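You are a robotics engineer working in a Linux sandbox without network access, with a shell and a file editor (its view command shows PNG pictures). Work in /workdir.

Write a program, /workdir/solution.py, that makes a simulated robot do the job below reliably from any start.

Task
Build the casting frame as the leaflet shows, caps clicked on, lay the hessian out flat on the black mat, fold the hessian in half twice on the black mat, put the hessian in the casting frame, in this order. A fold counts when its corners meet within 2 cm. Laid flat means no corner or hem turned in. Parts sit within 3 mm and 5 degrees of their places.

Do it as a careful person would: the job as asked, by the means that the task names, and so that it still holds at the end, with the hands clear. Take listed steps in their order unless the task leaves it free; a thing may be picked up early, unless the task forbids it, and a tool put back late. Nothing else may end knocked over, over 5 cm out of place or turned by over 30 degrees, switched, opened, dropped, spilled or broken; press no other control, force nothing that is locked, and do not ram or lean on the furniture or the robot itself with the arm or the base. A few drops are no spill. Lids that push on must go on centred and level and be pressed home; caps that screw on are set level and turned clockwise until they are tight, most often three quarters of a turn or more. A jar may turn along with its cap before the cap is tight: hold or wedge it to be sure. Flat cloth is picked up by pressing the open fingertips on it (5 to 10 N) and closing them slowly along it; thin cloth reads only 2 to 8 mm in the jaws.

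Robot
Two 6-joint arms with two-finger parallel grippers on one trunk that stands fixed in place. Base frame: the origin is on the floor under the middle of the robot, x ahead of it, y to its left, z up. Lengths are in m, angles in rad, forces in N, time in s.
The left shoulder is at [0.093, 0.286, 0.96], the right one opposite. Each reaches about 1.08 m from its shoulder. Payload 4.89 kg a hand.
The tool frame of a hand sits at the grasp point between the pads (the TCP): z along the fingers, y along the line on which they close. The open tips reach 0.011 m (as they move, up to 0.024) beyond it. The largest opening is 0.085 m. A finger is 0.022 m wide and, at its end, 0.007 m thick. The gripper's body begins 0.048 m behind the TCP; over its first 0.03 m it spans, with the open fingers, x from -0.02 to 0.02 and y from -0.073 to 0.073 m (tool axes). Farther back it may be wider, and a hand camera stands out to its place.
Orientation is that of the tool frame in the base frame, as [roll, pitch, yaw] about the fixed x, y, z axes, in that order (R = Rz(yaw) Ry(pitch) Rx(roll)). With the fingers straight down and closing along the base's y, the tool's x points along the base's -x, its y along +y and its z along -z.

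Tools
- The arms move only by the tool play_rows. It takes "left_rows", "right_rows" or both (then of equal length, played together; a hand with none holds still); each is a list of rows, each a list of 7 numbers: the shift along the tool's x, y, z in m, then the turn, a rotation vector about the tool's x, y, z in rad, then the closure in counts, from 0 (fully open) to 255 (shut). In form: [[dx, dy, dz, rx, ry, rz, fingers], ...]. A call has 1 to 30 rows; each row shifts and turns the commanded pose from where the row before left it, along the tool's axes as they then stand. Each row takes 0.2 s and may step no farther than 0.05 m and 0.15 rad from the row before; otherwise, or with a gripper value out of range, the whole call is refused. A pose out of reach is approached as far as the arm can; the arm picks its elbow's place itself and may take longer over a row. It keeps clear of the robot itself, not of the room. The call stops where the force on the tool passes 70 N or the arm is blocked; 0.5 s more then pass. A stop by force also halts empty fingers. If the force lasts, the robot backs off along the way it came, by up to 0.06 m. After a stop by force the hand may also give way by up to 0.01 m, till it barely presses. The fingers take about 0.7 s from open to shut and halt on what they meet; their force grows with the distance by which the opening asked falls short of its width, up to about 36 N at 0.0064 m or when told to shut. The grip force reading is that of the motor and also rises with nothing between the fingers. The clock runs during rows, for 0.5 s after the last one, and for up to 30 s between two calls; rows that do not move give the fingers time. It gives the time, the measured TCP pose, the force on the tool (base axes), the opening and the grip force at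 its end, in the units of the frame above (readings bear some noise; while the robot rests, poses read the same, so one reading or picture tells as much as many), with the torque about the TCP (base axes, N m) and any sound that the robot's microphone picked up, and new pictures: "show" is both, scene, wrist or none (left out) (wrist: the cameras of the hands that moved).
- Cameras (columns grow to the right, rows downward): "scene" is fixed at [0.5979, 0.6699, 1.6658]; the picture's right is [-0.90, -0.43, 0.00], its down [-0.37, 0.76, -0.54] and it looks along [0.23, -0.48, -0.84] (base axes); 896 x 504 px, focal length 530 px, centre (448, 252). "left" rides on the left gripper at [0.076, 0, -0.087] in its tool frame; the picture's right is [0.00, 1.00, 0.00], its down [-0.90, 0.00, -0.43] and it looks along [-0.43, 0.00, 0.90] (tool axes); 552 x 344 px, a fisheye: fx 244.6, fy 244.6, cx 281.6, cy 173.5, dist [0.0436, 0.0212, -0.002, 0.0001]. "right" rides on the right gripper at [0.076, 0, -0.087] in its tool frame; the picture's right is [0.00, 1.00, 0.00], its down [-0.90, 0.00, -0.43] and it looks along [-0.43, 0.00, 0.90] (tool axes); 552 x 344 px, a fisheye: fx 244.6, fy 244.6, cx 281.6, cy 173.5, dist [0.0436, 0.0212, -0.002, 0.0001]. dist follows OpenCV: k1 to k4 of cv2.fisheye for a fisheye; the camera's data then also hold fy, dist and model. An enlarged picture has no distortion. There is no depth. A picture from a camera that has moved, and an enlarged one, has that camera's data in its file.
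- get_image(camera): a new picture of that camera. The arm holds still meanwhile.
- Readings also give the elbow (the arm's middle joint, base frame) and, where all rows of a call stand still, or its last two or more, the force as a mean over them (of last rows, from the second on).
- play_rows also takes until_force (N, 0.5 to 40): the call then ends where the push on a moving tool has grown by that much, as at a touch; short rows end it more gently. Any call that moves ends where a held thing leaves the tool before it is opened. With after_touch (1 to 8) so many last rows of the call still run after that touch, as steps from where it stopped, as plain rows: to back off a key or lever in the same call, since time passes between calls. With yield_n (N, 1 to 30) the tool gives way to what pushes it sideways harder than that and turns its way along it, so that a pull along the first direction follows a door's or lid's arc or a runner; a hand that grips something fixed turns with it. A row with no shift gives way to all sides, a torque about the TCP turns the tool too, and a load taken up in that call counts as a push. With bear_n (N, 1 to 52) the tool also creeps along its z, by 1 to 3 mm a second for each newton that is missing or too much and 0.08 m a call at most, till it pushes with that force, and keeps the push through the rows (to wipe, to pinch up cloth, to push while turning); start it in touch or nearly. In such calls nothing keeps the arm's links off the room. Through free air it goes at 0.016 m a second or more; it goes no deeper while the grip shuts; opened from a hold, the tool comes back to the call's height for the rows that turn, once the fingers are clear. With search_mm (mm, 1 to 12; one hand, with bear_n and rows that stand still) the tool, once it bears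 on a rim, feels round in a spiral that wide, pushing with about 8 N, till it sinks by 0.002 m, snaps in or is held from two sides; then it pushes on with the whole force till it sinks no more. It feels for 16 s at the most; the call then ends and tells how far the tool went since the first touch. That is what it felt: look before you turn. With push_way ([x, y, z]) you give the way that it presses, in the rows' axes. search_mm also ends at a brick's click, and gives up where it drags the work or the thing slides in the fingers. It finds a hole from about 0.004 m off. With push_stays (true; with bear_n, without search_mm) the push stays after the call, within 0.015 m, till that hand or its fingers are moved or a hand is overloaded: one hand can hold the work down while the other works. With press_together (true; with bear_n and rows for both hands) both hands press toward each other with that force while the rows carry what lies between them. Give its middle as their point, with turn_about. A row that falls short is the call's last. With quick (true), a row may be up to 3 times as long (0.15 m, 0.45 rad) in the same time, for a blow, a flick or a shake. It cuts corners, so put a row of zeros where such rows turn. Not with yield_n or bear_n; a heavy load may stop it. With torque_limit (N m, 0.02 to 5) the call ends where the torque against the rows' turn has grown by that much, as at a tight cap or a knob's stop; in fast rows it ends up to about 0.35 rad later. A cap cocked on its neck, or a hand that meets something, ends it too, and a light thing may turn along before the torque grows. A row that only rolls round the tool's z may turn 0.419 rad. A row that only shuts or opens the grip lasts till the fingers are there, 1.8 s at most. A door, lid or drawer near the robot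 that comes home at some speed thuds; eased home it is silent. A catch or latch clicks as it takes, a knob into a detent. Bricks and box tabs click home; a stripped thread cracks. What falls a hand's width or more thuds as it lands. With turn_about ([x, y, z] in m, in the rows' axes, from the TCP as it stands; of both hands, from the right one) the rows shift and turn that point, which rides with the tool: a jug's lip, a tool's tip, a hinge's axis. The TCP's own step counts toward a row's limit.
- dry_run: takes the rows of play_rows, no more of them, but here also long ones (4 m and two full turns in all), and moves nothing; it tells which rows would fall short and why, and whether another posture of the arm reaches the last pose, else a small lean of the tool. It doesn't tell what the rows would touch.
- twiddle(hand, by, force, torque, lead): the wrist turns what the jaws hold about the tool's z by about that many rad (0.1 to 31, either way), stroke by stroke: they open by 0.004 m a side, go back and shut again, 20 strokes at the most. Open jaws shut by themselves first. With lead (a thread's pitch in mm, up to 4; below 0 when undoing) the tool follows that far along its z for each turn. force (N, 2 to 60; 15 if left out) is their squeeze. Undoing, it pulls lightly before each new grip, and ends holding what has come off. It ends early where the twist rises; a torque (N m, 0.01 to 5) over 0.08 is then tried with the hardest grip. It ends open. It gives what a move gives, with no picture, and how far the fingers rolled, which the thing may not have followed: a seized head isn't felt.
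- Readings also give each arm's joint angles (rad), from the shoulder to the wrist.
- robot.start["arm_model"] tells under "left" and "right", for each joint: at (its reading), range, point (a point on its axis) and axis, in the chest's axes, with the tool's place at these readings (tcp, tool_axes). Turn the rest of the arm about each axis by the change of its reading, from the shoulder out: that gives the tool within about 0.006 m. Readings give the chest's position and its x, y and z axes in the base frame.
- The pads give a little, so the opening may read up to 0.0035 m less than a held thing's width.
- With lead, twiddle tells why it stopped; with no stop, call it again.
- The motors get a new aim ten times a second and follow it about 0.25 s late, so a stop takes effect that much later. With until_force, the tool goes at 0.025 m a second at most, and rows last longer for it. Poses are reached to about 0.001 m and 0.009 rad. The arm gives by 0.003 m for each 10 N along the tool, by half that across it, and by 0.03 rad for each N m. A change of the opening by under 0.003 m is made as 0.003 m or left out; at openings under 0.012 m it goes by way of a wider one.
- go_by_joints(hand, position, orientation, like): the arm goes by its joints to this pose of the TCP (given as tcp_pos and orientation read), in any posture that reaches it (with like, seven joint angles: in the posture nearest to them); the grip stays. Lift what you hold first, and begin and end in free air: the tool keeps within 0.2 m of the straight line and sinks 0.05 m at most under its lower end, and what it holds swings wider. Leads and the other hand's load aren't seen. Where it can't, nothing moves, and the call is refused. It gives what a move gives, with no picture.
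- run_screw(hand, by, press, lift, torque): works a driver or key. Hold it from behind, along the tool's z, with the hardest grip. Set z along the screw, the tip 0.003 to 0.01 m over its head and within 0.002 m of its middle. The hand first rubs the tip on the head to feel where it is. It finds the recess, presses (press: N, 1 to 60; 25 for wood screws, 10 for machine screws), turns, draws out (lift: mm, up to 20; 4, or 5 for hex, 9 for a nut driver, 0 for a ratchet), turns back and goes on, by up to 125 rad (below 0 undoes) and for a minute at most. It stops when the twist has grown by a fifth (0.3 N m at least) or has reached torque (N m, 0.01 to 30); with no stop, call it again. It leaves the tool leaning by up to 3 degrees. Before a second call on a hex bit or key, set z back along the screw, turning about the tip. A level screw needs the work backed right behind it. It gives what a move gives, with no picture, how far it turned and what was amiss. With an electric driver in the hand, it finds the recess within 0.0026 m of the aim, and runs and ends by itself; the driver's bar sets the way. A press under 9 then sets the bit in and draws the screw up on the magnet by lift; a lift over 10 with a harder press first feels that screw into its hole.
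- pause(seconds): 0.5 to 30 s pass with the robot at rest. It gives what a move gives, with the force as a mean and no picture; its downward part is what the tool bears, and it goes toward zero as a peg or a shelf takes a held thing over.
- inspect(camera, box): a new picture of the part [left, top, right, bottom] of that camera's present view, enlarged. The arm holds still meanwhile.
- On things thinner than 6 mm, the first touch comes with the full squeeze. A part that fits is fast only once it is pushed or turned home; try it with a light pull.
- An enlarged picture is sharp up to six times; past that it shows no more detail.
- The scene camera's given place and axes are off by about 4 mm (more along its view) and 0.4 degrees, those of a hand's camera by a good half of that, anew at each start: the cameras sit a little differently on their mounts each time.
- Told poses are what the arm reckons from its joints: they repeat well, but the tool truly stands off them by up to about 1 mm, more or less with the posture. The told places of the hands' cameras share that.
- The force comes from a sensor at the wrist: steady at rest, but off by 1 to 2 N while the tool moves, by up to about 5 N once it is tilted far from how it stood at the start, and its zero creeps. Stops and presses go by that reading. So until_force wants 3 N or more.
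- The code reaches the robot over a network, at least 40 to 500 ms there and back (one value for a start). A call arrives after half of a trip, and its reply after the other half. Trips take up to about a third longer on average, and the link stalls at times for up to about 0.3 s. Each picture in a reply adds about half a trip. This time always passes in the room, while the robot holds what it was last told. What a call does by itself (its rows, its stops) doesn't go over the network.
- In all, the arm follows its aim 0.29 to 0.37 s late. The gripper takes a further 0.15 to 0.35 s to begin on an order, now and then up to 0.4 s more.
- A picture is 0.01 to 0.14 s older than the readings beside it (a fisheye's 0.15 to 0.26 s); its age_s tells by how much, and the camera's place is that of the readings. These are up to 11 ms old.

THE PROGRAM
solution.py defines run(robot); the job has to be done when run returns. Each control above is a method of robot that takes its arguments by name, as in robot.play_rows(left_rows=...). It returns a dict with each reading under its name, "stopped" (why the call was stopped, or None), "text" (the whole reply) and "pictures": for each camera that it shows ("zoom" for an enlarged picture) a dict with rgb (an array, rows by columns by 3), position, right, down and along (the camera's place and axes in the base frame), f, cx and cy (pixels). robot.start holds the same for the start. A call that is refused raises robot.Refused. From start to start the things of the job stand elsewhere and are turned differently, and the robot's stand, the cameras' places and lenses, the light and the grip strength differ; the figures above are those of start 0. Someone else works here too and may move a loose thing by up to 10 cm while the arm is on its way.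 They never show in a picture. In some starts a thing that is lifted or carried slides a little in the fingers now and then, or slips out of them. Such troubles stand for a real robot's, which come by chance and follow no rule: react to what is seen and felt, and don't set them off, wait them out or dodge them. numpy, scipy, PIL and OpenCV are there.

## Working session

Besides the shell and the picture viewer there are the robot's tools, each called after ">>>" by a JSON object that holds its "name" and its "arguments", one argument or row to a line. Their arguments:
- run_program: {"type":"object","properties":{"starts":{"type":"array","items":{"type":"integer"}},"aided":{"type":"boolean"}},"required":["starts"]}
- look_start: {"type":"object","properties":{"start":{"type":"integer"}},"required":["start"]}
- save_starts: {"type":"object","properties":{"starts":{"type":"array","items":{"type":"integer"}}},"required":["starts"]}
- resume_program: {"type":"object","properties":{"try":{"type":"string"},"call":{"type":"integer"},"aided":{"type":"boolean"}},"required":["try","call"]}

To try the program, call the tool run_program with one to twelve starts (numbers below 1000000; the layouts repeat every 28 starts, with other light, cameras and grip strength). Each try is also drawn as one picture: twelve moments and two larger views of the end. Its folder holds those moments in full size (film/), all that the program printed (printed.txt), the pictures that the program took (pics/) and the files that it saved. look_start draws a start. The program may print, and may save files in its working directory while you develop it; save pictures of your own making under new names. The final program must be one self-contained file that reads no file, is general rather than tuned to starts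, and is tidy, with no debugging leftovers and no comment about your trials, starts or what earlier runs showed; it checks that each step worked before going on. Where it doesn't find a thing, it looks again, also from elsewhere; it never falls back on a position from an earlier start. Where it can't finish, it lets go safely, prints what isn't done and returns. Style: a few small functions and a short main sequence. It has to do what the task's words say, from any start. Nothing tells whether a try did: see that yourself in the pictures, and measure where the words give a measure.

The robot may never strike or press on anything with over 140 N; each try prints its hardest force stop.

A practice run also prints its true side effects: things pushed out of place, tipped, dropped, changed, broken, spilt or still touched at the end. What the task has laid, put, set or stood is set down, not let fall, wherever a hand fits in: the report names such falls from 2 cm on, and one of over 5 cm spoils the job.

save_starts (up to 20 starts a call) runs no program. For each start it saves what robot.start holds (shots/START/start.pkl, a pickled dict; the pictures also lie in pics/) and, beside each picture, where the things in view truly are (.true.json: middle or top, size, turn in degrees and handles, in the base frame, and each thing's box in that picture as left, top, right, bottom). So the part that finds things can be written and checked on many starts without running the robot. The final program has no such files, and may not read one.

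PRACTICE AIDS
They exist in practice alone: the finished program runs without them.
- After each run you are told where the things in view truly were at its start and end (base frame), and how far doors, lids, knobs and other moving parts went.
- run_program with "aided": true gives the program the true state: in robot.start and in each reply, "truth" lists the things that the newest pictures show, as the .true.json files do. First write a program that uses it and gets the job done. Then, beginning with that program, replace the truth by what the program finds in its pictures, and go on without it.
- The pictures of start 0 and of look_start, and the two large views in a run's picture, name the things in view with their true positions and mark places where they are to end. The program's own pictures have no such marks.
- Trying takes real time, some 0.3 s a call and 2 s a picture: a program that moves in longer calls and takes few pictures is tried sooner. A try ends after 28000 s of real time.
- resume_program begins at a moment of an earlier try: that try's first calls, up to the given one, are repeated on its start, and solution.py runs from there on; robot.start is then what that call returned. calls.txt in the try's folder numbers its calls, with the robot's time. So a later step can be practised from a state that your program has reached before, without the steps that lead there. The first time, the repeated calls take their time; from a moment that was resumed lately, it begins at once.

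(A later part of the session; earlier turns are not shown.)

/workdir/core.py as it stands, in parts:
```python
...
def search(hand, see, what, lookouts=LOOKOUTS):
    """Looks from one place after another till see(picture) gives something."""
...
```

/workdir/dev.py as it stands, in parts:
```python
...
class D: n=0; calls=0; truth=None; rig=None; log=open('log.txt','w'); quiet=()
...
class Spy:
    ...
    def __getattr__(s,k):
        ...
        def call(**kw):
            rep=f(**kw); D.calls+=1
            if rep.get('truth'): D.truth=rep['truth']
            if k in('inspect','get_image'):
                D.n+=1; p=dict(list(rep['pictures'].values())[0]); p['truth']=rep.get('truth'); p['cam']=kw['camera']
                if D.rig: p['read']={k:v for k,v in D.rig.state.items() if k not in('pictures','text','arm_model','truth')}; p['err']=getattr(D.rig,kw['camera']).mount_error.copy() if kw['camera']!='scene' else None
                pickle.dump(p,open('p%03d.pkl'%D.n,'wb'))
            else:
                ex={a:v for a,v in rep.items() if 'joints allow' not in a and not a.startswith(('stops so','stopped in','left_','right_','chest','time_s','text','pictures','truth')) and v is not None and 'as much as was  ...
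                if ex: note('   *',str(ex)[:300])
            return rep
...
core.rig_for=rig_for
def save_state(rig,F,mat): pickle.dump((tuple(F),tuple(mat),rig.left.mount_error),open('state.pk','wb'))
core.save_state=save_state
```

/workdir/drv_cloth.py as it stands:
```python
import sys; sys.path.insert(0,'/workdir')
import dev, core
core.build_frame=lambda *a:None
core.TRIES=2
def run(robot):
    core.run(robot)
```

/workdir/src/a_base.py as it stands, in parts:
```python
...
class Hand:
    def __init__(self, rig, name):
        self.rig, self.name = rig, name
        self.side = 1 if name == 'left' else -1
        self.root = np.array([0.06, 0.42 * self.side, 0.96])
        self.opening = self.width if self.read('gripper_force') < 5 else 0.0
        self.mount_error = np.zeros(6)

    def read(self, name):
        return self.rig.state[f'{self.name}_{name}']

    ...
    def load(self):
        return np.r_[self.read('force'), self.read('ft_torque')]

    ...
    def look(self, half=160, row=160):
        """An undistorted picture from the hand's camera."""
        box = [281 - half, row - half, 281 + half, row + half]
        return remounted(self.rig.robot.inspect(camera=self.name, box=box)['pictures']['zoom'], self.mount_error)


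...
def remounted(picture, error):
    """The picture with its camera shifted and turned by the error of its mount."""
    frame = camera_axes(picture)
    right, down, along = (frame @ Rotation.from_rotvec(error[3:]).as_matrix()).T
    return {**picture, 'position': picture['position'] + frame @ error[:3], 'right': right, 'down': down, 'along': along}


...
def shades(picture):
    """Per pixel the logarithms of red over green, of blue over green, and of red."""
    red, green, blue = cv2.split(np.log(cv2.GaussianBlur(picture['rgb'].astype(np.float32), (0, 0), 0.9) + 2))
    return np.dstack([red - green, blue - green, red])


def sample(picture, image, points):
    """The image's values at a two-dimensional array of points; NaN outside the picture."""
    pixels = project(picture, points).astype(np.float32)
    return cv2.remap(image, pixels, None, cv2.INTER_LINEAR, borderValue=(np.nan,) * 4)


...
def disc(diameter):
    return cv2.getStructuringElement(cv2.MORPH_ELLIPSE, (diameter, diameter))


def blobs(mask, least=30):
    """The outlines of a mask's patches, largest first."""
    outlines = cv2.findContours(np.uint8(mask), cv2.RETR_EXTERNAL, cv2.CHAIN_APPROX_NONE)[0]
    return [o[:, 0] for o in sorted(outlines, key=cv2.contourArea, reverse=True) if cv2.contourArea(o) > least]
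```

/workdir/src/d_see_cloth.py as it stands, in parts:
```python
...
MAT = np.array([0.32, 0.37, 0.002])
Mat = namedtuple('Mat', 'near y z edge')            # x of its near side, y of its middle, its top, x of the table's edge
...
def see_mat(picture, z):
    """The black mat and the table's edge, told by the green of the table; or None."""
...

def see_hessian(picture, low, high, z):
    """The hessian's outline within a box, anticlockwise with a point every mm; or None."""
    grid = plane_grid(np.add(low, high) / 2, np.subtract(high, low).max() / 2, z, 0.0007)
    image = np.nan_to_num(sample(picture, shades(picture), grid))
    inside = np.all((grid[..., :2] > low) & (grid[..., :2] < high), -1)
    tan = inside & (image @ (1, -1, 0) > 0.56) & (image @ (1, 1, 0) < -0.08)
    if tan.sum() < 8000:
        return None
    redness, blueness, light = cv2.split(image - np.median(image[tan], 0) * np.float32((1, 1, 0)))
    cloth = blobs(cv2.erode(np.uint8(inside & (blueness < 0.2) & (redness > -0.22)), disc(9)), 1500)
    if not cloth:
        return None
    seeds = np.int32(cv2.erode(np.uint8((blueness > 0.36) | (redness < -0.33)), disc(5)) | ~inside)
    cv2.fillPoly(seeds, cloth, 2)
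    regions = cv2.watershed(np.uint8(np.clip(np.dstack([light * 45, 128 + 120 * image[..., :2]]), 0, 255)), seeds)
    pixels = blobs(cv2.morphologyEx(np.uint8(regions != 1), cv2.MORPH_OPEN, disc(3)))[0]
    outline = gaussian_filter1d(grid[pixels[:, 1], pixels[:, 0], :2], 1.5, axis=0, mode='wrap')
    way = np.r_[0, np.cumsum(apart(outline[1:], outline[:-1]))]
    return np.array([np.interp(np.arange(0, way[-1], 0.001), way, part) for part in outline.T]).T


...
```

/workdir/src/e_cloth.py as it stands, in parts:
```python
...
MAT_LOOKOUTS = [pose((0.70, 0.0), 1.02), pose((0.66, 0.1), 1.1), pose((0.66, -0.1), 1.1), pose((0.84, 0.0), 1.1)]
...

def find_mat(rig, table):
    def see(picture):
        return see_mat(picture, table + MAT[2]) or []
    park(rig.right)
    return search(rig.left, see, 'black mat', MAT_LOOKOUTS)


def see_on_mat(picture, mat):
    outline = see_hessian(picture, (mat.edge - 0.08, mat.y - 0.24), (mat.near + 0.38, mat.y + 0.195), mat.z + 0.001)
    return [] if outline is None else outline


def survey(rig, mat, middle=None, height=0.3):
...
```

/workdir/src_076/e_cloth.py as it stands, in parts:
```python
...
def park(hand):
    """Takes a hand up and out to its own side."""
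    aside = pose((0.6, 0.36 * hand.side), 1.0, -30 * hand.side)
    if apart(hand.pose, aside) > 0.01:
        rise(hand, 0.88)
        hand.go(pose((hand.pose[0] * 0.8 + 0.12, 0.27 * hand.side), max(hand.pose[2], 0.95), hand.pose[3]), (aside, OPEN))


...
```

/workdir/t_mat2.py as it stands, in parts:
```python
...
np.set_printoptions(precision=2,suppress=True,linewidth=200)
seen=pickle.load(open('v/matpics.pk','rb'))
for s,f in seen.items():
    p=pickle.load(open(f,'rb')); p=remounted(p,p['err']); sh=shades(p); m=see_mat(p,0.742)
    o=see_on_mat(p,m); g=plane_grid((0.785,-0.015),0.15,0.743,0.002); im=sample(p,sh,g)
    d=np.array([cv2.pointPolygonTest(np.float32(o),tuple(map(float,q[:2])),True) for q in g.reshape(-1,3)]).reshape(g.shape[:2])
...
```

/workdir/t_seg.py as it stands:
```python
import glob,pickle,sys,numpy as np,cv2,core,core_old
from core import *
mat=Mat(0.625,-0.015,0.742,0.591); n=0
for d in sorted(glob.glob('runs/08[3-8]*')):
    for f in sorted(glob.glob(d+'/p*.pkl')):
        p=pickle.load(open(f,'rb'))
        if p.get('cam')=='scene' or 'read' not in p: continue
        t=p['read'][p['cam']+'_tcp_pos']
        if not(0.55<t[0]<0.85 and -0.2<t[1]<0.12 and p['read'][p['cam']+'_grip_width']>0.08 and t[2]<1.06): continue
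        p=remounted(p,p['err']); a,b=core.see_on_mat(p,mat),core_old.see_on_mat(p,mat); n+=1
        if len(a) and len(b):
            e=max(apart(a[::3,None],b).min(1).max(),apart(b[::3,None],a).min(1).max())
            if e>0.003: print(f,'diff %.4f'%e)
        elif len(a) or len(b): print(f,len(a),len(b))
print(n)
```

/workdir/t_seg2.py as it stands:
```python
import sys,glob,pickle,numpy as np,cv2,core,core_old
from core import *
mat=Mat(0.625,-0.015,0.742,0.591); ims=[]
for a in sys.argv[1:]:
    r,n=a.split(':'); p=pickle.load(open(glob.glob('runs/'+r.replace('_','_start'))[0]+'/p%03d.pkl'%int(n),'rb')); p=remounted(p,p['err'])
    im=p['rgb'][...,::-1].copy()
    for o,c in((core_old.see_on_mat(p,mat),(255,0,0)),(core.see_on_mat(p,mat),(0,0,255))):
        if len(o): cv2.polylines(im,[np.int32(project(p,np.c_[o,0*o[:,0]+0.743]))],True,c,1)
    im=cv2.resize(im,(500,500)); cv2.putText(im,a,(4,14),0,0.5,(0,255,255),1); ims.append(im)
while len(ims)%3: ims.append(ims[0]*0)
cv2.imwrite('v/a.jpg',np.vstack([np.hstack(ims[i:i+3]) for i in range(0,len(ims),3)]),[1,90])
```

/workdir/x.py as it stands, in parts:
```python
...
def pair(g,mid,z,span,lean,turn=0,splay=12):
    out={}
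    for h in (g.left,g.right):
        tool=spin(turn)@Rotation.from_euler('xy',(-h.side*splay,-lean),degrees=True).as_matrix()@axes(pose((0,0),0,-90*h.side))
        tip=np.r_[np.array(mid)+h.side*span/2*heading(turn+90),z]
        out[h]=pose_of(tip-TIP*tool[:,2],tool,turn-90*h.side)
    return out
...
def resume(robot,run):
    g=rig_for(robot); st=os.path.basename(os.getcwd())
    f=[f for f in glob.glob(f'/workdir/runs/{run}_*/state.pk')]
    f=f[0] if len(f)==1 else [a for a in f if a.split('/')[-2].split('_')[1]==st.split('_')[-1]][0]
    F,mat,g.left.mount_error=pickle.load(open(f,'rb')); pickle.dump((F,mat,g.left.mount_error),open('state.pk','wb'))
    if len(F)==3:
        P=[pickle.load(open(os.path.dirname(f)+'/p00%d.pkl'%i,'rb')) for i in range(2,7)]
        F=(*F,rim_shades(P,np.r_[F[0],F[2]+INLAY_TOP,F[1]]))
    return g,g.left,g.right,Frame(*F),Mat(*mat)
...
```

View /workdir/v/a.jpg

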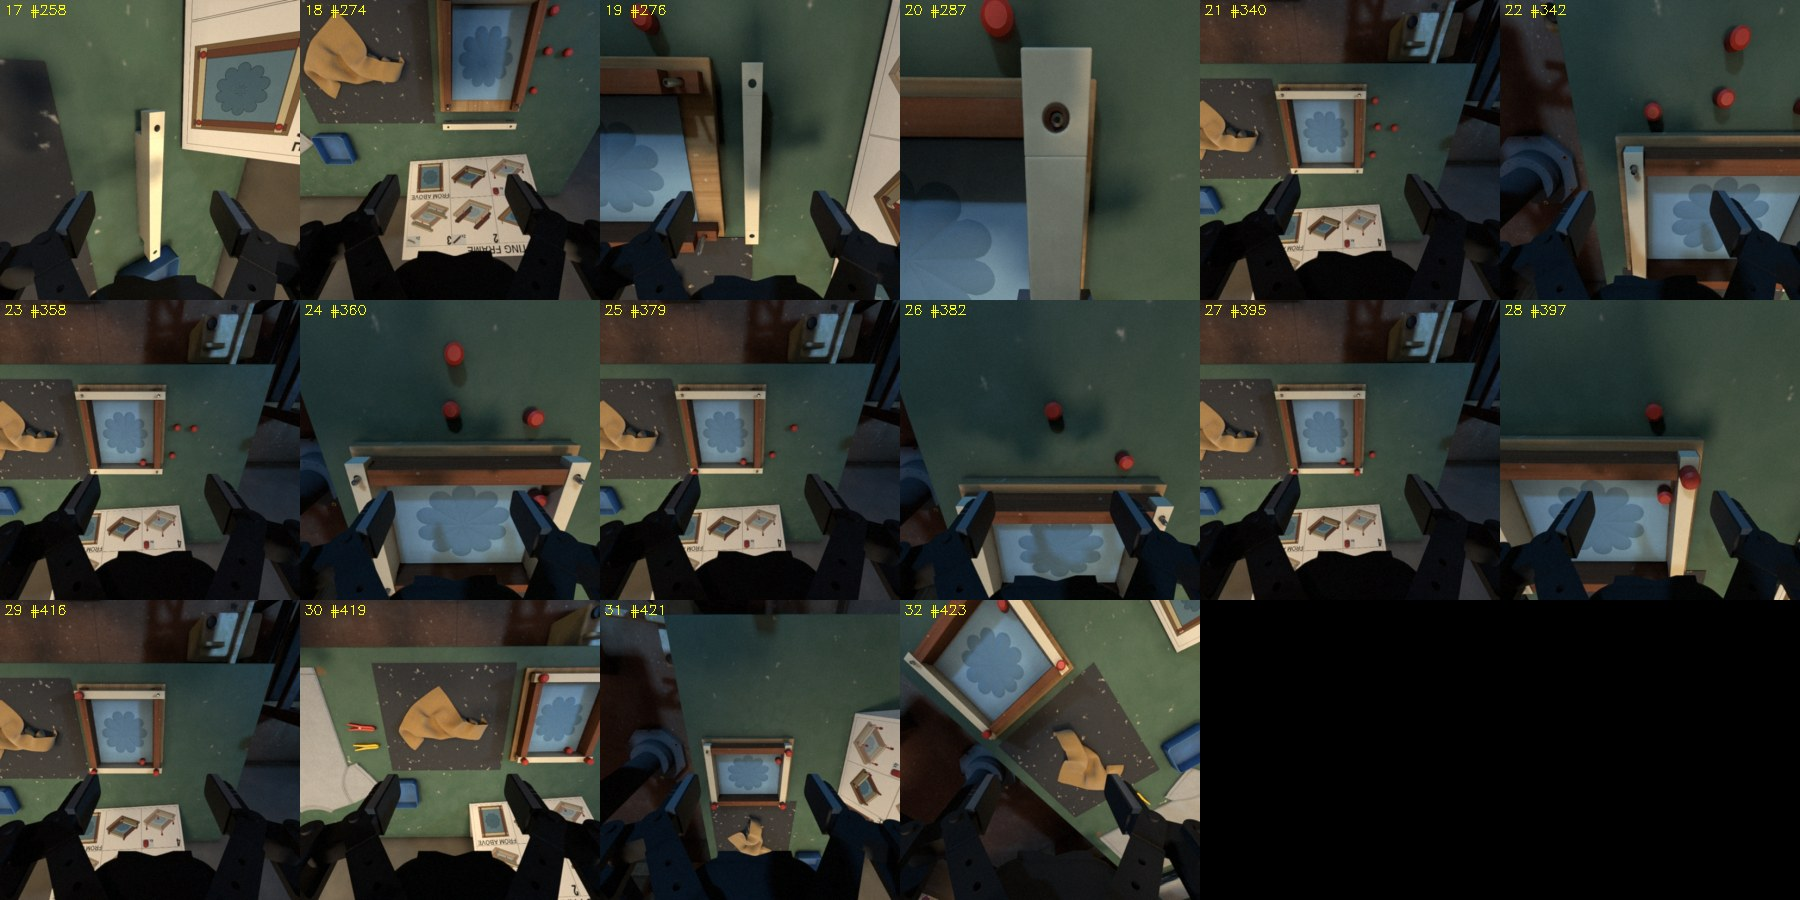

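```bash
cd /workdir; python3 - <<'EOF'
s=open('src/d_see_cloth.py').read()
old=s[s.index("    image = np.nan_to_num(sample(picture, shades(picture), grid))"):s.index("    cv2.fillPoly(seeds")]
new='''    image = np.nan_to_num(sample(picture, shades(picture), grid) - picture['cast'])
    redness, blueness, light = cv2.split(image)
    inside = np.all((grid[..., :2] > low) & (grid[..., :2] < high), -1)
    cloth = blobs(cv2.erode(np.uint8(inside & (blueness < -0.27) & (redness > 0.07)), disc(9)), 1500)
    if sum(map(cv2.contourArea, cloth)) < 8000:
        return None
    seeds = np.int32(cv2.erode(np.uint8((blueness > -0.14) | (redness < -0.08)), disc(5)) | ~inside)
'''
s=s.replace(old,new)
s=s.replace('''def see_hessian(''','''def colour_cast(picture, mat):
    """What the light and the camera add to all shades, told by the grey along the mat's near side."""
    points = [[(mat.near + 0.01, mat.y + y, mat.z) for y in np.linspace(-0.17, 0.17, 60)]]
    return np.nanmedian(sample(picture, shades(picture), points), (0, 1)) * (1, 1, 0)


def see_hessian(''')
open('src/d_see_cloth.py','w').write(s)
s=open('src/a_base.py').read()
s=s.replace("self.mount_error = np.zeros(6)","self.mount_error, self.cast = np.zeros(6), np.zeros(3)")
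s=s.replace("""        return remounted(self.rig.robot.inspect(camera=self.name, box=box)['pictures']['zoom'], self.mount_error)""","""        picture = self.rig.robot.inspect(camera=self.name, box=box)['pictures']['zoom']
        return {**remounted(picture, self.mount_error), 'cast': self.cast}""")
open('src/a_base.py','w').write(s)
s=open('src/e_cloth.py').read()
old=s[s.index("def find_mat"):s.index("def see_on_mat")]
new='''def find_mat(rig, table):
    """Finds the black mat, and on it the colour cast of each hand's camera."""
    def see(picture):
        mat = see_mat(picture, table + MAT[2])
        return [] if mat is None else (mat, colour_cast(picture, mat))
    for hand, other in ((rig.right, rig.left), (rig.left, rig.right)):
        park(other)
        mat, hand.cast = search(hand, see, 'black mat', MAT_LOOKOUTS)
    return mat


'''
s=s.replace(old,new); open('src/e_cloth.py','w').write(s)
s=open('dev.py').read()
s=s.replace("p['err']=getattr","p['cast']=getattr(D.rig,kw['camera']).cast if kw['camera']!='scene' else None; p['err']=getattr")
s=s.replace("rig.left.mount_error),open","(rig.left.mount_error,rig.left.cast,rig.right.cast)),open")
open('dev.py','w').write(s)
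s=open('x.py').read()
s=s.replace("F,mat,g.left.mount_error=pickle.load(open(f,'rb')); pickle.dump((F,mat,g.left.mount_error),open('state.pk','wb'))","F,mat,e=pickle.load(open(f,'rb')); pickle.dump((F,mat,e),open('state.pk','wb'))\n    g.left.mount_error,g.left.cast,g.right.cast=e if len(e)==3 else (e,np.array((0.04,-0.03,0)),np.array((0.04,-0.03,0)))")
open('x.py','w').write(s)
for f in ('t_seg.py','t_seg2.py'):
    s=open(f).read()
    s=s.replace("mat=Mat(","seen=pickle.load(open('v/matpics.pk','rb'))\ndef cast(s):\n    q=pickle.load(open(seen[s],'rb')); return colour_cast(remounted(q,q['err']),mat)\nmat=Mat(",1)
    s=s.replace("p=remounted(p,p['err']); a,b","p=remounted(p,p['err']); p['cast']=cast(d.split('start')[1]); a,b").replace("p=remounted(p,p['err'])\n","p=remounted(p,p['err']); p['cast']=cast(r.split('_')[1])\n")
    open(f,'w').write(s)
EOF
sed -i 's/, (0, 1)) \* (1, 1, 0)/, (0, 1)) * (1, 1, 0)/' src/d_see_cloth.py; python3 mk.py; python3 t_seg.py > v/seg.txt; grep -v diff v/seg.txt;  grep -E "08[34]_" v/seg.txt | sort -k3 -n -r | head -12; python3 t_seg2.py 087_85:26 087_84:16 088_94:82 088_95:7 088_95:21 088_94:39
```

```text
runs/088_start95/p016.pkl 0 485
runs/088_start95/p017.pkl 0 465
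runs/088_start95/p021.pkl 0 399
runs/088_start95/p024.pkl 0 429
runs/088_start95/p025.pkl 0 539
678
runs/084_start74/p021.pkl diff 0.0664
runs/084_start79/p021.pkl diff 0.0457
runs/084_start75/p022.pkl diff 0.0422
runs/084_start75/p021.pkl diff 0.0383
runs/084_start74/p015.pkl diff 0.0380
runs/084_start74/p014.pkl diff 0.0328
runs/084_start75/p029.pkl diff 0.0324
runs/084_start80/p007.pkl diff 0.0275
runs/084_start76/p007.pkl diff 0.0261
runs/084_start77/p008.pkl diff 0.0196
runs/084_start76/p008.pkl diff 0.0189
runs/084_start74/p022.pkl diff 0.0166
```

View /workdir/v/a.jpg

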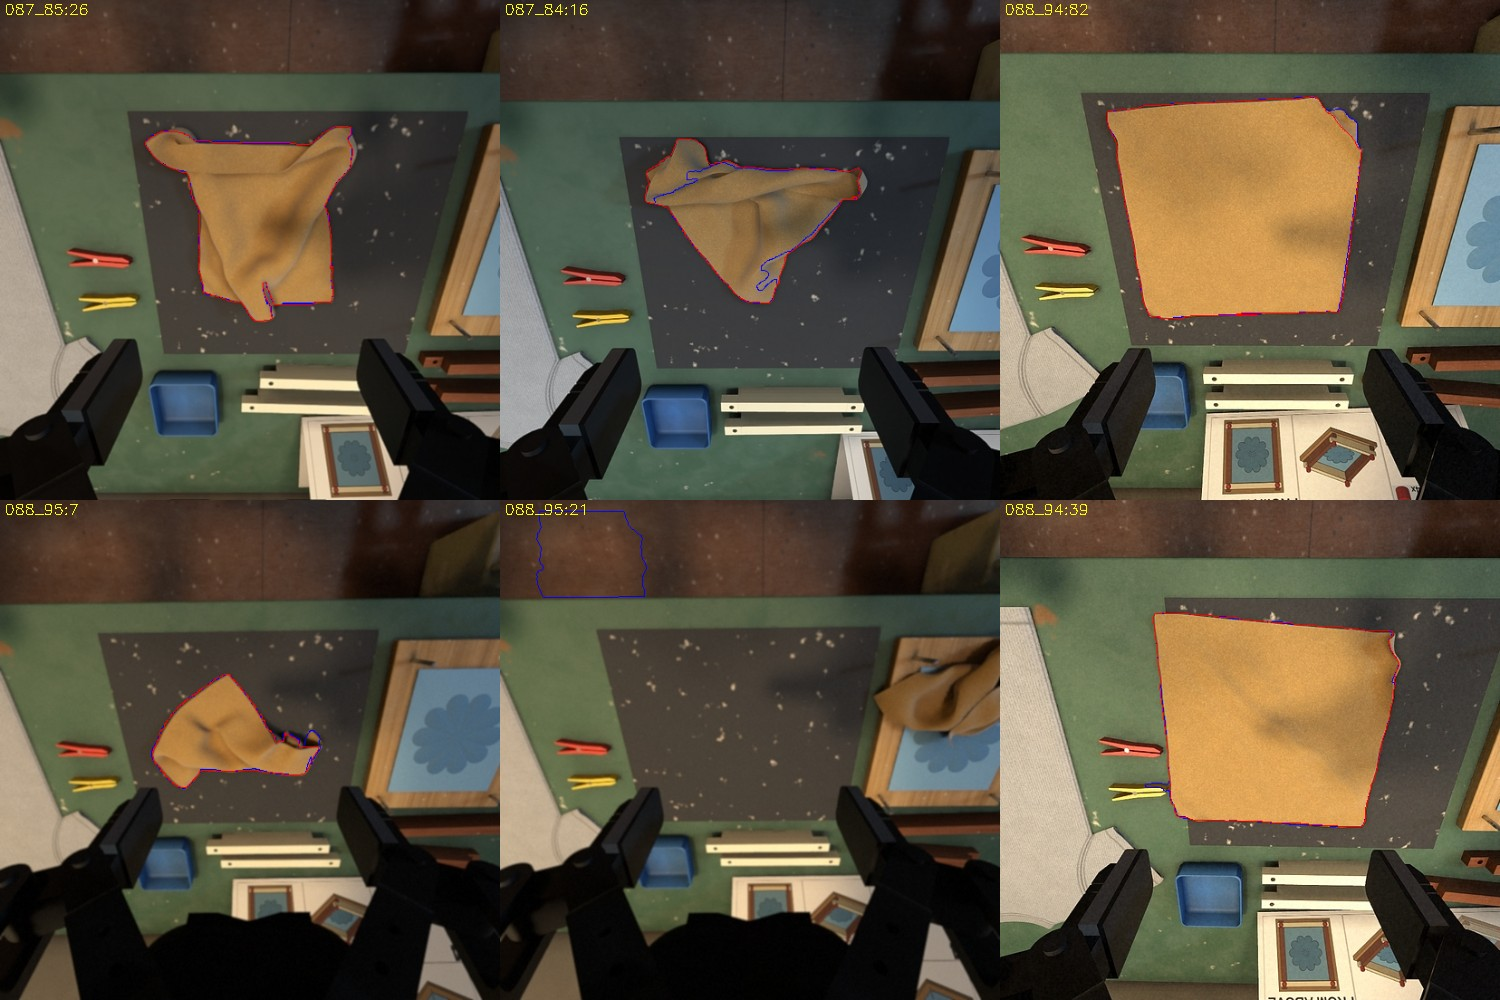

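```bash
cd /workdir; cat > t_st.py <<'EOF'
import sys,glob,re,ast,numpy as np,itertools
# one line per start: the true corner gaps (mm) at each stage; for packets the upper half's shift against the lower
for d in sorted(glob.glob(f'runs/{sys.argv[1]}_*'),key=lambda d:int(d.split('start')[1])):
    out=[]
    for l in open(d+'/log.txt'):
        m=re.search(r'^\[(\d+) p(\d+).*GAPS (\w+).* c (\[\[.*\]\]) (\S+) (\S+)',l)
        if 'SLIPPED' in l: out.append('SLIP@'+l.split()[0][1:]+'/'+l.split()[1])
        if 'excess' in l: out.append('x%d'%round(1000*float(l.split()[-1])))
        if not m: continue
        tag,c=m[3],np.array(ast.literal_eval(m[4])); g=sorted(np.linalg.norm(a-b) for a,b in itertools.combinations(c,2))
        if tag in('lay','flat'): out.append(f"{tag}({int(100*float(m[5]))}"+(f",z{c[:,2].max()-742},d{np.linalg.norm(c[0]-c[2])-np.linalg.norm(c[1]-c[3]):.0f})" if tag=='flat' else ')'))
        elif tag=='fold1': out.append(f'f1({g[0]:.0f},{g[1]:.0f})'); pair=min(itertools.combinations(range(4),2),key=lambda p:np.linalg.norm(c[p[0]]-c[p[1]])); other=[i for i in range(4) if i not in pair]; up,lo=(list(pair),other) if c[pair[0],0]<c[other[0],0] else (other,list(pair))
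        elif len(sys.argv)<3 or re.search(sys.argv[2],tag):
            try: s=np.round(c[up].mean(0)-c[lo].mean(0)).astype(int); out.append(f'{tag[:4]}[{g[-1]:.0f}:{s[0]},{s[1]},{s[2]}]')
            except NameError: out.append(f'{tag[:4]}[{g[-1]:.0f}]')
    print(d.split('start')[1],' '.join(out))
EOF
cp drv_cloth.py solution.py
```

```text
(no output)
```

>>> {"name": "run_program", "arguments": {
  "starts": [100,101,102,103,104,105,106,107],
  "aided": true
}}

```text
start 100: the program ran to its end; ended at 908 s after 334 calls; force stops 2, the hardest at 105 N; side effects: none; picture: runs/090_start100/film.png
truly, at the start (base frame, m): long fence middle [0.928, 0.333, 0.758], turned -89.0 degrees; short fence middle [0.991, 0.029, 0.758], turned -89.0 degrees; long fence middle [1.004, 0.333, 0.758], turned -87.0 degrees; short fence middle [1.029, 0.067, 0.758], turned -91.0 degrees; pin cap middle [0.641, 0.483, 0.749], turned 8.0 degrees; pin cap middle [0.718, 0.5, 0.749], turned 37.0 degrees; pin cap middle [0.794, 0.508, 0.749], turned -12.0 degrees; pin cap middle [0.749, 0.458, 0.749], turned 3.0 degrees; hessian middle [0.782, -0.016, 0.759], its own corners [[0.764, 0.093, 0.743], [0.796, -0.004, 0.743], [0.867, -0.114, 0.743], [0.679, -0.031, 0.743]], 35% lying open; black mat top [0.785, -0.015, 0.742], turned -90.0 degrees; casting frame top [0.77, 0.305, 0.761], turned -90.0 degrees; red peg middle [0.79, -0.26, 0.748], turned -95.0 degrees; yellow peg middle [0.85, -0.26, 0.748], turned -86.0 degrees
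truly, at the end (base frame, m): long fence middle [0.928, 0.333, 0.758], turned -89.0 degrees; short fence middle [0.991, 0.029, 0.758], turned -89.0 degrees; long fence middle [1.004, 0.333, 0.758], turned -87.0 degrees; short fence middle [1.029, 0.067, 0.758], turned -91.0 degrees; pin cap middle [0.641, 0.483, 0.749], turned 8.0 degrees; pin cap middle [0.718, 0.5, 0.749], turned 37.0 degrees; pin cap middle [0.794, 0.508, 0.749], turned -12.0 degrees; pin cap middle [0.749, 0.458, 0.749], turned 3.0 degrees; hessian middle [0.814, 0.071, 0.761], its own corners [[0.824, -0.028, 0.75], [0.748, 0.073, 0.75], [0.749, 0.108, 0.743], [0.844, -0.025, 0.743]], 26% lying open; black mat top [0.785, -0.015, 0.742], turned -90.0 degrees; casting frame top [0.77, 0.305, 0.761], turned -90.0 degrees; red peg middle [0.79, -0.26, 0.748], turned -95.0 degrees; yellow peg middle [0.849, -0.26, 0.748], turned -84.0 degrees; grey t-shirt middle [0.894, -0.53, 0.742], its own corners (two of the hem, then the upper outer ends) [[0.634, -0.712, 0.742], [0.634, -0.348, 0.743], [1.021, -0.255, 0.743], [1.021, -0.805, 0.743]], the middle of its top edge [1.118, -0.53, 0.742], 100% lying open
Not done: lay out and fold the hessian and put it in the frame (the hessian kept slipping).

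start 101: the program ran to its end; ended at 355 s after 146 calls; force stops 0; side effects: none; picture: runs/090_start101/film.png
truly, at the start (base frame, m): long fence middle [0.949, 0.314, 0.758], turned -84.0 degrees; short fence middle [0.975, 0.011, 0.758], turned -89.0 degrees; long fence middle [1.011, 0.283, 0.758], turned -86.0 degrees; short fence middle [1.015, 0.007, 0.758], turned -91.0 degrees; pin cap middle [0.715, 0.455, 0.749], turned 14.0 degrees; pin cap middle [0.709, 0.494, 0.749], turned -10.0 degrees; pin cap middle [0.794, 0.461, 0.749], turned 19.0 degrees; pin cap middle [0.879, 0.46, 0.749], turned 15.0 degrees; hessian middle [0.782, -0.016, 0.759], its own corners [[0.764, 0.093, 0.743], [0.796, -0.004, 0.743], [0.867, -0.114, 0.743], [0.679, -0.031, 0.743]], 35% lying open; black mat top [0.785, -0.015, 0.742], turned -90.0 degrees; casting frame top [0.77, 0.305, 0.761], turned -90.0 degrees; red peg middle [0.79, -0.26, 0.748], turned -95.0 degrees
truly, at the end (base frame, m): long fence middle [0.949, 0.314, 0.758], turned -84.0 degrees; short fence middle [0.975, 0.011, 0.758], turned -89.0 degrees; long fence middle [1.011, 0.283, 0.758], turned -86.0 degrees; short fence middle [1.015, 0.007, 0.758], turned -91.0 degrees; pin cap middle [0.715, 0.455, 0.749], turned 14.0 degrees; pin cap middle [0.709, 0.494, 0.749], turned -10.0 degrees; pin cap middle [0.794, 0.461, 0.749], turned 19.0 degrees; pin cap middle [0.879, 0.46, 0.749], turned 15.0 degrees; hessian middle [0.778, 0.305, 0.766], its own corners [[0.717, 0.365, 0.764], [0.717, 0.366, 0.762], [0.727, 0.372, 0.775], [0.722, 0.371, 0.771]], 26% lying open; black mat top [0.785, -0.015, 0.742], turned -90.0 degrees; casting frame top [0.77, 0.305, 0.761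], turned -90.0 degrees; red peg middle [0.79, -0.26, 0.748], turned -95.0 degrees; yellow peg middle [0.85, -0.26, 0.748], turned -86.0 degrees; grey t-shirt middle [0.894, -0.53, 0.742], its own corners (two of the hem, then the upper outer ends) [[0.634, -0.712, 0.742], [0.634, -0.348, 0.743], [1.021, -0.255, 0.743], [1.021, -0.805, 0.743]], the middle of its top edge [1.118, -0.53, 0.742], 100% lying open

start 102: the program ran to its end; ended at 307 s after 141 calls; force stops 0; side effects: none; picture: runs/090_start102/film.png
truly, at the start (base frame, m): long fence middle [0.949, 0.306, 0.758], turned -91.0 degrees; short fence middle [0.989, 0.013, 0.758], turned -94.0 degrees; long fence middle [0.997, 0.288, 0.758], turned -88.0 degrees; short fence middle [1.03, 0.02, 0.758], turned -90.0 degrees; pin cap middle [0.652, 0.47, 0.749], turned -31.0 degrees; pin cap middle [0.696, 0.483, 0.749], turned 19.0 degrees; pin cap middle [0.737, 0.486, 0.749], turned 19.0 degrees; pin cap middle [0.904, 0.493, 0.749], turned 20.0 degrees; hessian middle [0.782, -0.016, 0.759], its own corners [[0.764, 0.093, 0.743], [0.796, -0.004, 0.743], [0.867, -0.114, 0.743], [0.679, -0.031, 0.743]], 35% lying open; black mat top [0.785, -0.015, 0.742], turned -90.0 degrees; casting frame top [0.77, 0.305, 0.761], turned -90.0 degrees; red peg middle [0.79, -0.26, 0.748], turned -95.0 degrees
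truly, at the end (base frame, m): long fence middle [0.949, 0.306, 0.758], turned -91.0 degrees; short fence middle [0.989, 0.013, 0.758], turned -94.0 degrees; long fence middle [0.997, 0.288, 0.758], turned -88.0 degrees; short fence middle [1.03, 0.02, 0.758], turned -90.0 degrees; pin cap middle [0.652, 0.47, 0.749], turned -31.0 degrees; pin cap middle [0.696, 0.483, 0.749], turned 19.0 degrees; pin cap middle [0.737, 0.486, 0.749], turned 19.0 degrees; pin cap middle [0.904, 0.493, 0.749], turned 20.0 degrees; hessian middle [0.763, 0.307, 0.765], its own corners [[0.703, 0.37, 0.764], [0.704, 0.37, 0.762], [0.707, 0.373, 0.774], [0.705, 0.376, 0.771]], 26% lying open; black mat top [0.785, -0.015, 0.742], turned -90.0 degrees; casting frame top [0.77, 0.305, 0.761], turned -90.0 degrees; red peg middle [0.79, -0.26, 0.748], turned -95.0 degrees; yellow peg middle [0.85, -0.26, 0.748], turned -86.0 degrees; grey t-shirt middle [0.894, -0.53, 0.742], its own corners (two of the hem, then the upper outer ends) [[0.634, -0.712, 0.742], [0.634, -0.348, 0.743], [1.021, -0.255, 0.743], [1.021, -0.805, 0.743]], the middle of its top edge [1.118, -0.53, 0.742], 100% lying open

start 103: the program ran to its end; ended at 346 s after 146 calls; force stops 0; side effects: none; picture: runs/090_start103/film.png
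truly, at the start (base frame, m): long fence middle [0.94, 0.294, 0.758], turned -90.0 degrees; short fence middle [0.98, 0.031, 0.758], turned -89.0 degrees; long fence middle [1.012, 0.315, 0.758], turned -87.0 degrees; short fence middle [1.023, 0.041, 0.758], turned -91.0 degrees; pin cap middle [0.8, 0.502, 0.749], turned 1.0 degrees; pin cap middle [0.718, 0.467, 0.749], turned 28.0 degrees; pin cap middle [0.817, 0.454, 0.749], turned -4.0 degrees; pin cap middle [0.769, 0.462, 0.749], turned 18.0 degrees; hessian middle [0.782, -0.016, 0.759], its own corners [[0.764, 0.093, 0.743], [0.796, -0.004, 0.743], [0.867, -0.114, 0.743], [0.679, -0.031, 0.743]], 35% lying open; black mat top [0.785, -0.015, 0.742], turned -90.0 degrees; casting frame top [0.77, 0.305, 0.761], turned -90.0 degrees; red peg middle [0.79, -0.26, 0.748], turned -95.0 degrees
truly, at the end (base frame, m): long fence middle [0.94, 0.294, 0.758], turned -90.0 degrees; short fence middle [0.98, 0.031, 0.758], turned -89.0 degrees; long fence middle [1.012, 0.315, 0.758], turned -87.0 degrees; short fence middle [1.023, 0.041, 0.758], turned -91.0 degrees; pin cap middle [0.8, 0.502, 0.749], turned 1.0 degrees; pin cap middle [0.718, 0.467, 0.749], turned 28.0 degrees; pin cap middle [0.817, 0.454, 0.749], turned -4.0 degrees; pin cap middle [0.769, 0.462, 0.749], turned 18.0 degrees; hessian middle [0.762, 0.308, 0.765], its own corners [[0.699, 0.371, 0.764], [0.7, 0.367, 0.762], [0.704, 0.371, 0.774], [0.704, 0.374, 0.772]], 27% lying open; black mat top [0.785, -0.015, 0.742], turned -90.0 degrees; casting frame top [0.77, 0.305, 0.761], turned -90.0 degrees; red peg middle [0.79, -0.26, 0.748], turned -95.0 degrees; yellow peg middle [0.85, -0.26, 0.748], turned -86.0 degrees; grey t-shirt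 middle [0.894, -0.53, 0.742], its own corners (two of the hem, then the upper outer ends) [[0.634, -0.712, 0.742], [0.634, -0.348, 0.743], [1.021, -0.255, 0.743], [1.021, -0.805, 0.743]], the middle of its top edge [1.118, -0.53, 0.742], 100% lying open

start 104: the program ran to its end; ended at 332 s after 153 calls; force stops 0; side effects: none; picture: runs/090_start104/film.png
truly, at the start (base frame, m): long fence middle [0.943, 0.307, 0.758], turned -85.0 degrees; short fence middle [0.982, 0.033, 0.758], turned -92.0 degrees; long fence middle [1.016, 0.297, 0.758], turned -94.0 degrees; short fence middle [1.03, 0.02, 0.758], turned -90.0 degrees; pin cap middle [0.726, 0.473, 0.749], turned -5.0 degrees; pin cap middle [0.664, 0.466, 0.749], turned -34.0 degrees; pin cap middle [0.803, 0.48, 0.749], turned -33.0 degrees; pin cap middle [0.958, 0.467, 0.749], turned -16.0 degrees; hessian middle [0.782, -0.016, 0.759], its own corners [[0.764, 0.093, 0.743], [0.796, -0.004, 0.743], [0.867, -0.114, 0.743], [0.679, -0.031, 0.743]], 35% lying open; black mat top [0.785, -0.015, 0.742], turned -90.0 degrees; casting frame top [0.77, 0.305, 0.761], turned -90.0 degrees; red peg middle [0.79, -0.26, 0.748], turned -95.0 degrees; yellow peg middle [0.85, -0.26, 0.748], turned -86.0 degrees
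truly, at the end (base frame, m): long fence middle [0.943, 0.307, 0.758], turned -85.0 degrees; short fence middle [0.982, 0.033, 0.758], turned -92.0 degrees; long fence middle [1.016, 0.297, 0.758], turned -94.0 degrees; short fence middle [1.03, 0.02, 0.758], turned -90.0 degrees; pin cap middle [0.726, 0.473, 0.749], turned -5.0 degrees; pin cap middle [0.664, 0.466, 0.749], turned -34.0 degrees; pin cap middle [0.803, 0.48, 0.749], turned -33.0 degrees; pin cap middle [0.958, 0.467, 0.749], turned -16.0 degrees; hessian middle [0.776, 0.307, 0.767], its own corners [[0.712, 0.367, 0.764], [0.71, 0.367, 0.762], [0.715, 0.361, 0.775], [0.724, 0.378, 0.775]], 27% lying open; black mat top [0.785, -0.015, 0.742], turned -90.0 degrees; casting frame top [0.77, 0.305, 0.761], turned -90.0 degrees; red peg middle [0.79, -0.26, 0.748], turned -95.0 degrees; yellow peg middle [0.85, -0.26, 0.748], turned -86.0 degrees; grey t-shirt middle [0.894, -0.53, 0.742], its own corners (two of the hem, then the upper outer ends) [[0.634, -0.712, 0.742], [0.634, -0.348, 0.743], [1.021, -0.255, 0.743], [1.021, -0.805, 0.743]], the middle of its top edge [1.118, -0.53, 0.742], 100% lying open
Not done: lay out and fold the hessian and put it in the frame (no hessian is to be seen).

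start 105: the program ran to its end; ended at 328 s after 145 calls; force stops 0; side effects: none; picture: runs/090_start105/film.png
truly, at the start (base frame, m): long fence middle [0.946, 0.31, 0.758], turned -91.0 degrees; short fence middle [0.978, 0.024, 0.758], turned -88.0 degrees; long fence middle [1.039, 0.287, 0.758], turned -100.0 degrees; short fence middle [1.049, 0.033, 0.758], turned -98.0 degrees; pin cap middle [0.649, 0.495, 0.749], turned 20.0 degrees; pin cap middle [0.707, 0.483, 0.749], turned 19.0 degrees; pin cap middle [0.924, 0.462, 0.749], turned -29.0 degrees; pin cap middle [0.762, 0.505, 0.749], turned 15.0 degrees; hessian middle [0.782, -0.016, 0.759], its own corners [[0.764, 0.093, 0.743], [0.796, -0.004, 0.743], [0.867, -0.114, 0.743], [0.679, -0.031, 0.743]], 35% lying open; black mat top [0.785, -0.015, 0.742], turned -90.0 degrees; casting frame top [0.77, 0.305, 0.761], turned -90.0 degrees; red peg middle [0.79, -0.26, 0.748], turned -95.0 degrees; yellow peg middle [0.85, -0.26, 0.748], turned -86.0 degrees
truly, at the end (base frame, m): long fence middle [0.946, 0.31, 0.758], turned -91.0 degrees; short fence middle [0.978, 0.024, 0.758], turned -88.0 degrees; long fence middle [1.039, 0.287, 0.758], turned -100.0 degrees; short fence middle [1.049, 0.033, 0.758], turned -98.0 degrees; pin cap middle [0.649, 0.495, 0.749], turned 20.0 degrees; pin cap middle [0.707, 0.483, 0.749], turned 19.0 degrees; pin cap middle [0.924, 0.462, 0.749], turned -29.0 degrees; pin cap middle [0.762, 0.505, 0.749], turned 15.0 degrees; hessian middle [0.761, 0.305, 0.765], its own corners [[0.699, 0.366, 0.764], [0.7, 0.364, 0.762], [0.708, 0.371, 0.773], [0.705, 0.374, 0.771]], 28% lying open; black mat top [0.785, -0.015, 0.742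], turned -90.0 degrees; casting frame top [0.77, 0.305, 0.761], turned -90.0 degrees; red peg middle [0.79, -0.26, 0.748], turned -95.0 degrees; yellow peg middle [0.85, -0.26, 0.748], turned -86.0 degrees; grey t-shirt middle [0.894, -0.53, 0.742], its own corners (two of the hem, then the upper outer ends) [[0.634, -0.712, 0.742], [0.634, -0.348, 0.743], [1.021, -0.255, 0.743], [1.021, -0.805, 0.743]], the middle of its top edge [1.118, -0.53, 0.742], 100% lying open

start 106: the program ran to its end; ended at 329 s after 146 calls; force stops 0; side effects: none; picture: runs/090_start106/film.png
truly, at the start (base frame, m): long fence middle [0.945, 0.285, 0.759], turned -90.0 degrees; short fence middle [0.98, 0.02, 0.758], turned -90.0 degrees; long fence middle [0.994, 0.323, 0.758], turned -95.0 degrees; short fence middle [1.017, 0.07, 0.758], turned -91.0 degrees; pin cap middle [0.737, 0.504, 0.749], turned -19.0 degrees; pin cap middle [0.796, 0.505, 0.749], turned -7.0 degrees; pin cap middle [0.924, 0.448, 0.749], turned 22.0 degrees; pin cap middle [0.876, 0.487, 0.749], turned 9.0 degrees; hessian middle [0.782, -0.016, 0.759], its own corners [[0.764, 0.093, 0.743], [0.796, -0.004, 0.743], [0.867, -0.114, 0.743], [0.679, -0.031, 0.743]], 35% lying open; black mat top [0.785, -0.015, 0.742], turned -90.0 degrees; casting frame top [0.77, 0.305, 0.761], turned -90.0 degrees; red peg middle [0.79, -0.26, 0.748], turned -95.0 degrees
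truly, at the end (base frame, m): long fence middle [0.945, 0.285, 0.759], turned -90.0 degrees; short fence middle [0.98, 0.02, 0.758], turned -90.0 degrees; long fence middle [0.994, 0.323, 0.758], turned -95.0 degrees; short fence middle [1.017, 0.07, 0.758], turned -91.0 degrees; pin cap middle [0.737, 0.504, 0.749], turned -19.0 degrees; pin cap middle [0.796, 0.505, 0.749], turned -7.0 degrees; pin cap middle [0.924, 0.448, 0.749], turned 22.0 degrees; pin cap middle [0.876, 0.487, 0.749], turned 9.0 degrees; hessian middle [0.768, 0.305, 0.766], its own corners [[0.707, 0.363, 0.767], [0.708, 0.364, 0.765], [0.714, 0.371, 0.775], [0.711, 0.372, 0.769]], 27% lying open; black mat top [0.785, -0.015, 0.742], turned -90.0 degrees; casting frame top [0.77, 0.305, 0.761], turned -90.0 degrees; red peg middle [0.79, -0.26, 0.748], turned -95.0 degrees; yellow peg middle [0.85, -0.26, 0.748], turned -86.0 degrees; grey t-shirt middle [0.894, -0.53, 0.742], its own corners (two of the hem, then the upper outer ends) [[0.634, -0.712, 0.742], [0.634, -0.348, 0.743], [1.021, -0.255, 0.743], [1.021, -0.805, 0.743]], the middle of its top edge [1.118, -0.53, 0.742], 100% lying open

start 107: the program ran to its end; ended at 407 s after 161 calls; force stops 0; side effects: none; picture: runs/090_start107/film.png
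truly, at the start (base frame, m): long fence middle [0.957, 0.294, 0.758], turned -91.0 degrees; short fence middle [0.988, 0.007, 0.758], turned -88.0 degrees; long fence middle [1.03, 0.302, 0.758], turned -77.0 degrees; short fence middle [1.043, 0.05, 0.758], turned -97.0 degrees; pin cap middle [0.669, 0.47, 0.749], turned 22.0 degrees; pin cap middle [0.761, 0.466, 0.749], turned 4.0 degrees; pin cap middle [0.848, 0.503, 0.749], turned -32.0 degrees; pin cap middle [0.844, 0.463, 0.749], turned -19.0 degrees; hessian middle [0.782, -0.016, 0.759], its own corners [[0.764, 0.093, 0.743], [0.796, -0.004, 0.743], [0.867, -0.114, 0.743], [0.679, -0.031, 0.743]], 35% lying open; black mat top [0.785, -0.015, 0.742], turned -90.0 degrees; casting frame top [0.77, 0.305, 0.761], turned -90.0 degrees; red peg middle [0.79, -0.26, 0.748], turned -95.0 degrees; yellow peg middle [0.85, -0.26, 0.748], turned -86.0 degrees
truly, at the end (base frame, m): long fence middle [0.957, 0.294, 0.758], turned -91.0 degrees; short fence middle [0.988, 0.007, 0.758], turned -88.0 degrees; long fence middle [1.03, 0.302, 0.758], turned -77.0 degrees; short fence middle [1.043, 0.05, 0.758], turned -97.0 degrees; pin cap middle [0.669, 0.47, 0.749], turned 22.0 degrees; pin cap middle [0.761, 0.466, 0.749], turned 4.0 degrees; pin cap middle [0.848, 0.503, 0.749], turned -32.0 degrees; pin cap middle [0.844, 0.463, 0.749], turned -19.0 degrees; hessian middle [0.758, 0.307, 0.765], its own corners [[0.703, 0.373, 0.763], [0.704, 0.369, 0.762], [0.7, 0.369, 0.775], [0.695, 0.373, 0.773]], 28% lying open; black mat top [0.785, -0.015, 0.742], turned -90.0 degrees; casting frame top [0.77, 0.305, 0.761], turned -90.0 degrees; red peg middle [0.79, -0.26, 0.748], turned -95.0 degrees;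 yellow peg middle [0.85, -0.26, 0.748], turned -86.0 degrees; grey t-shirt middle [0.894, -0.53, 0.742], its own corners (two of the hem, then the upper outer ends) [[0.634, -0.712, 0.742], [0.634, -0.348, 0.743], [1.021, -0.255, 0.743], [1.021, -0.805, 0.743]], the middle of its top edge [1.118, -0.53, 0.742], 100% lying open
```

```bash
cd /workdir; python3 t_st.py 090
```

```text
100 lay(35) flat(100,z1,d-3) f1(2,5) x2 even[16:10,-6,11] fold[18:12,-6,10] pinc[25:20,-10,8] drag[24:4,4,12] rele[24:5,4,12] x-3 even[24:5,4,12] grip[25:5,4,12] SLIP@132/p23 lay(27) lay(31) lay(34) lay(56) lay(78) flat(98,z11,d1) SLIP@323/p40
101 lay(35) flat(100,z1,d-4) f1(2,4) x-3 even[11:0,0,9] fold[11:1,0,9] pinc[17:9,-2,8] drag[12:-2,0,9] rele[11:-2,0,8] x-6 even[11:-2,0,8] x0 even[12:-1,5,8] grip[10:0,6,5] hang[17:12,6,2] down[16:8,7,4] fram[17:8,6,10]
102 lay(35) flat(100,z4,d-4) f1(2,4) x1 even[13:6,5,9] fold[12:5,3,9] pinc[14:8,4,8] drag[16:-8,4,12] rele[17:-10,4,12] x-3 even[17:-10,4,12] grip[18:-6,4,15] hang[28:24,-2,4] down[32:22,4,16] fram[13:2,4,10]
103 lay(35) flat(100,z1,d1) f1(2,3) x-9 even[14:-6,1,10] x-2 even[12:0,0,10] fold[12:0,0,10] pinc[13:3,0,9] drag[19:-4,3,16] rele[19:-6,2,16] x-1 even[19:-6,2,16] grip[18:0,3,14] hang[29:28,2,0] down[30:20,4,12] fram[13:4,4,10]
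104 lay(35) flat(100,z3,d-4) f1(2,3) x3 even[16:10,0,10] fold[15:8,0,10] pinc[19:11,-2,10] drag[20:-2,1,10] rele[20:-2,1,10] x-3 even[20:-2,1,10] grip[21:-2,1,13] hang[24:20,0,-2] down[22:13,6,10] SLIP@139/p26
105 lay(35) flat(100,z2,d-3) f1(2,7) x-2 even[11:1,-1,9] fold[11:1,-1,9] pinc[12:4,-2,8] drag[18:-2,3,16] rele[19:-4,3,16] x-7 even[19:-4,3,16] x-2 even[20:-5,6,16] grip[16:0,6,12] hang[36:32,4,-4] down[25:18,10,8] fram[15:7,8,9]
106 lay(35) flat(100,z2,d-4) f1(3,7) x-1 even[12:2,-2,9] fold[11:2,-2,8] pinc[13:5,0,10] drag[14:-3,0,10] rele[13:-4,1,10] x-9 even[13:-4,1,10] x-3 even[14:-4,6,10] grip[13:-2,6,8] hang[20:16,4,2] down[20:12,8,9] fram[14:5,8,6]
107 lay(35) flat(100,z4,d1) f1(4,10) x10 even[21:14,6,11] x3 even[22:9,6,12] fold[20:6,10,12] pinc[22:10,8,12] drag[18:-14,-2,9] rele[21:-17,-2,8] x-3 even[21:-17,-2,8] grip[20:-13,0,13] hang[30:24,1,12] down[31:15,6,23] fram[15:-6,0,12]
```

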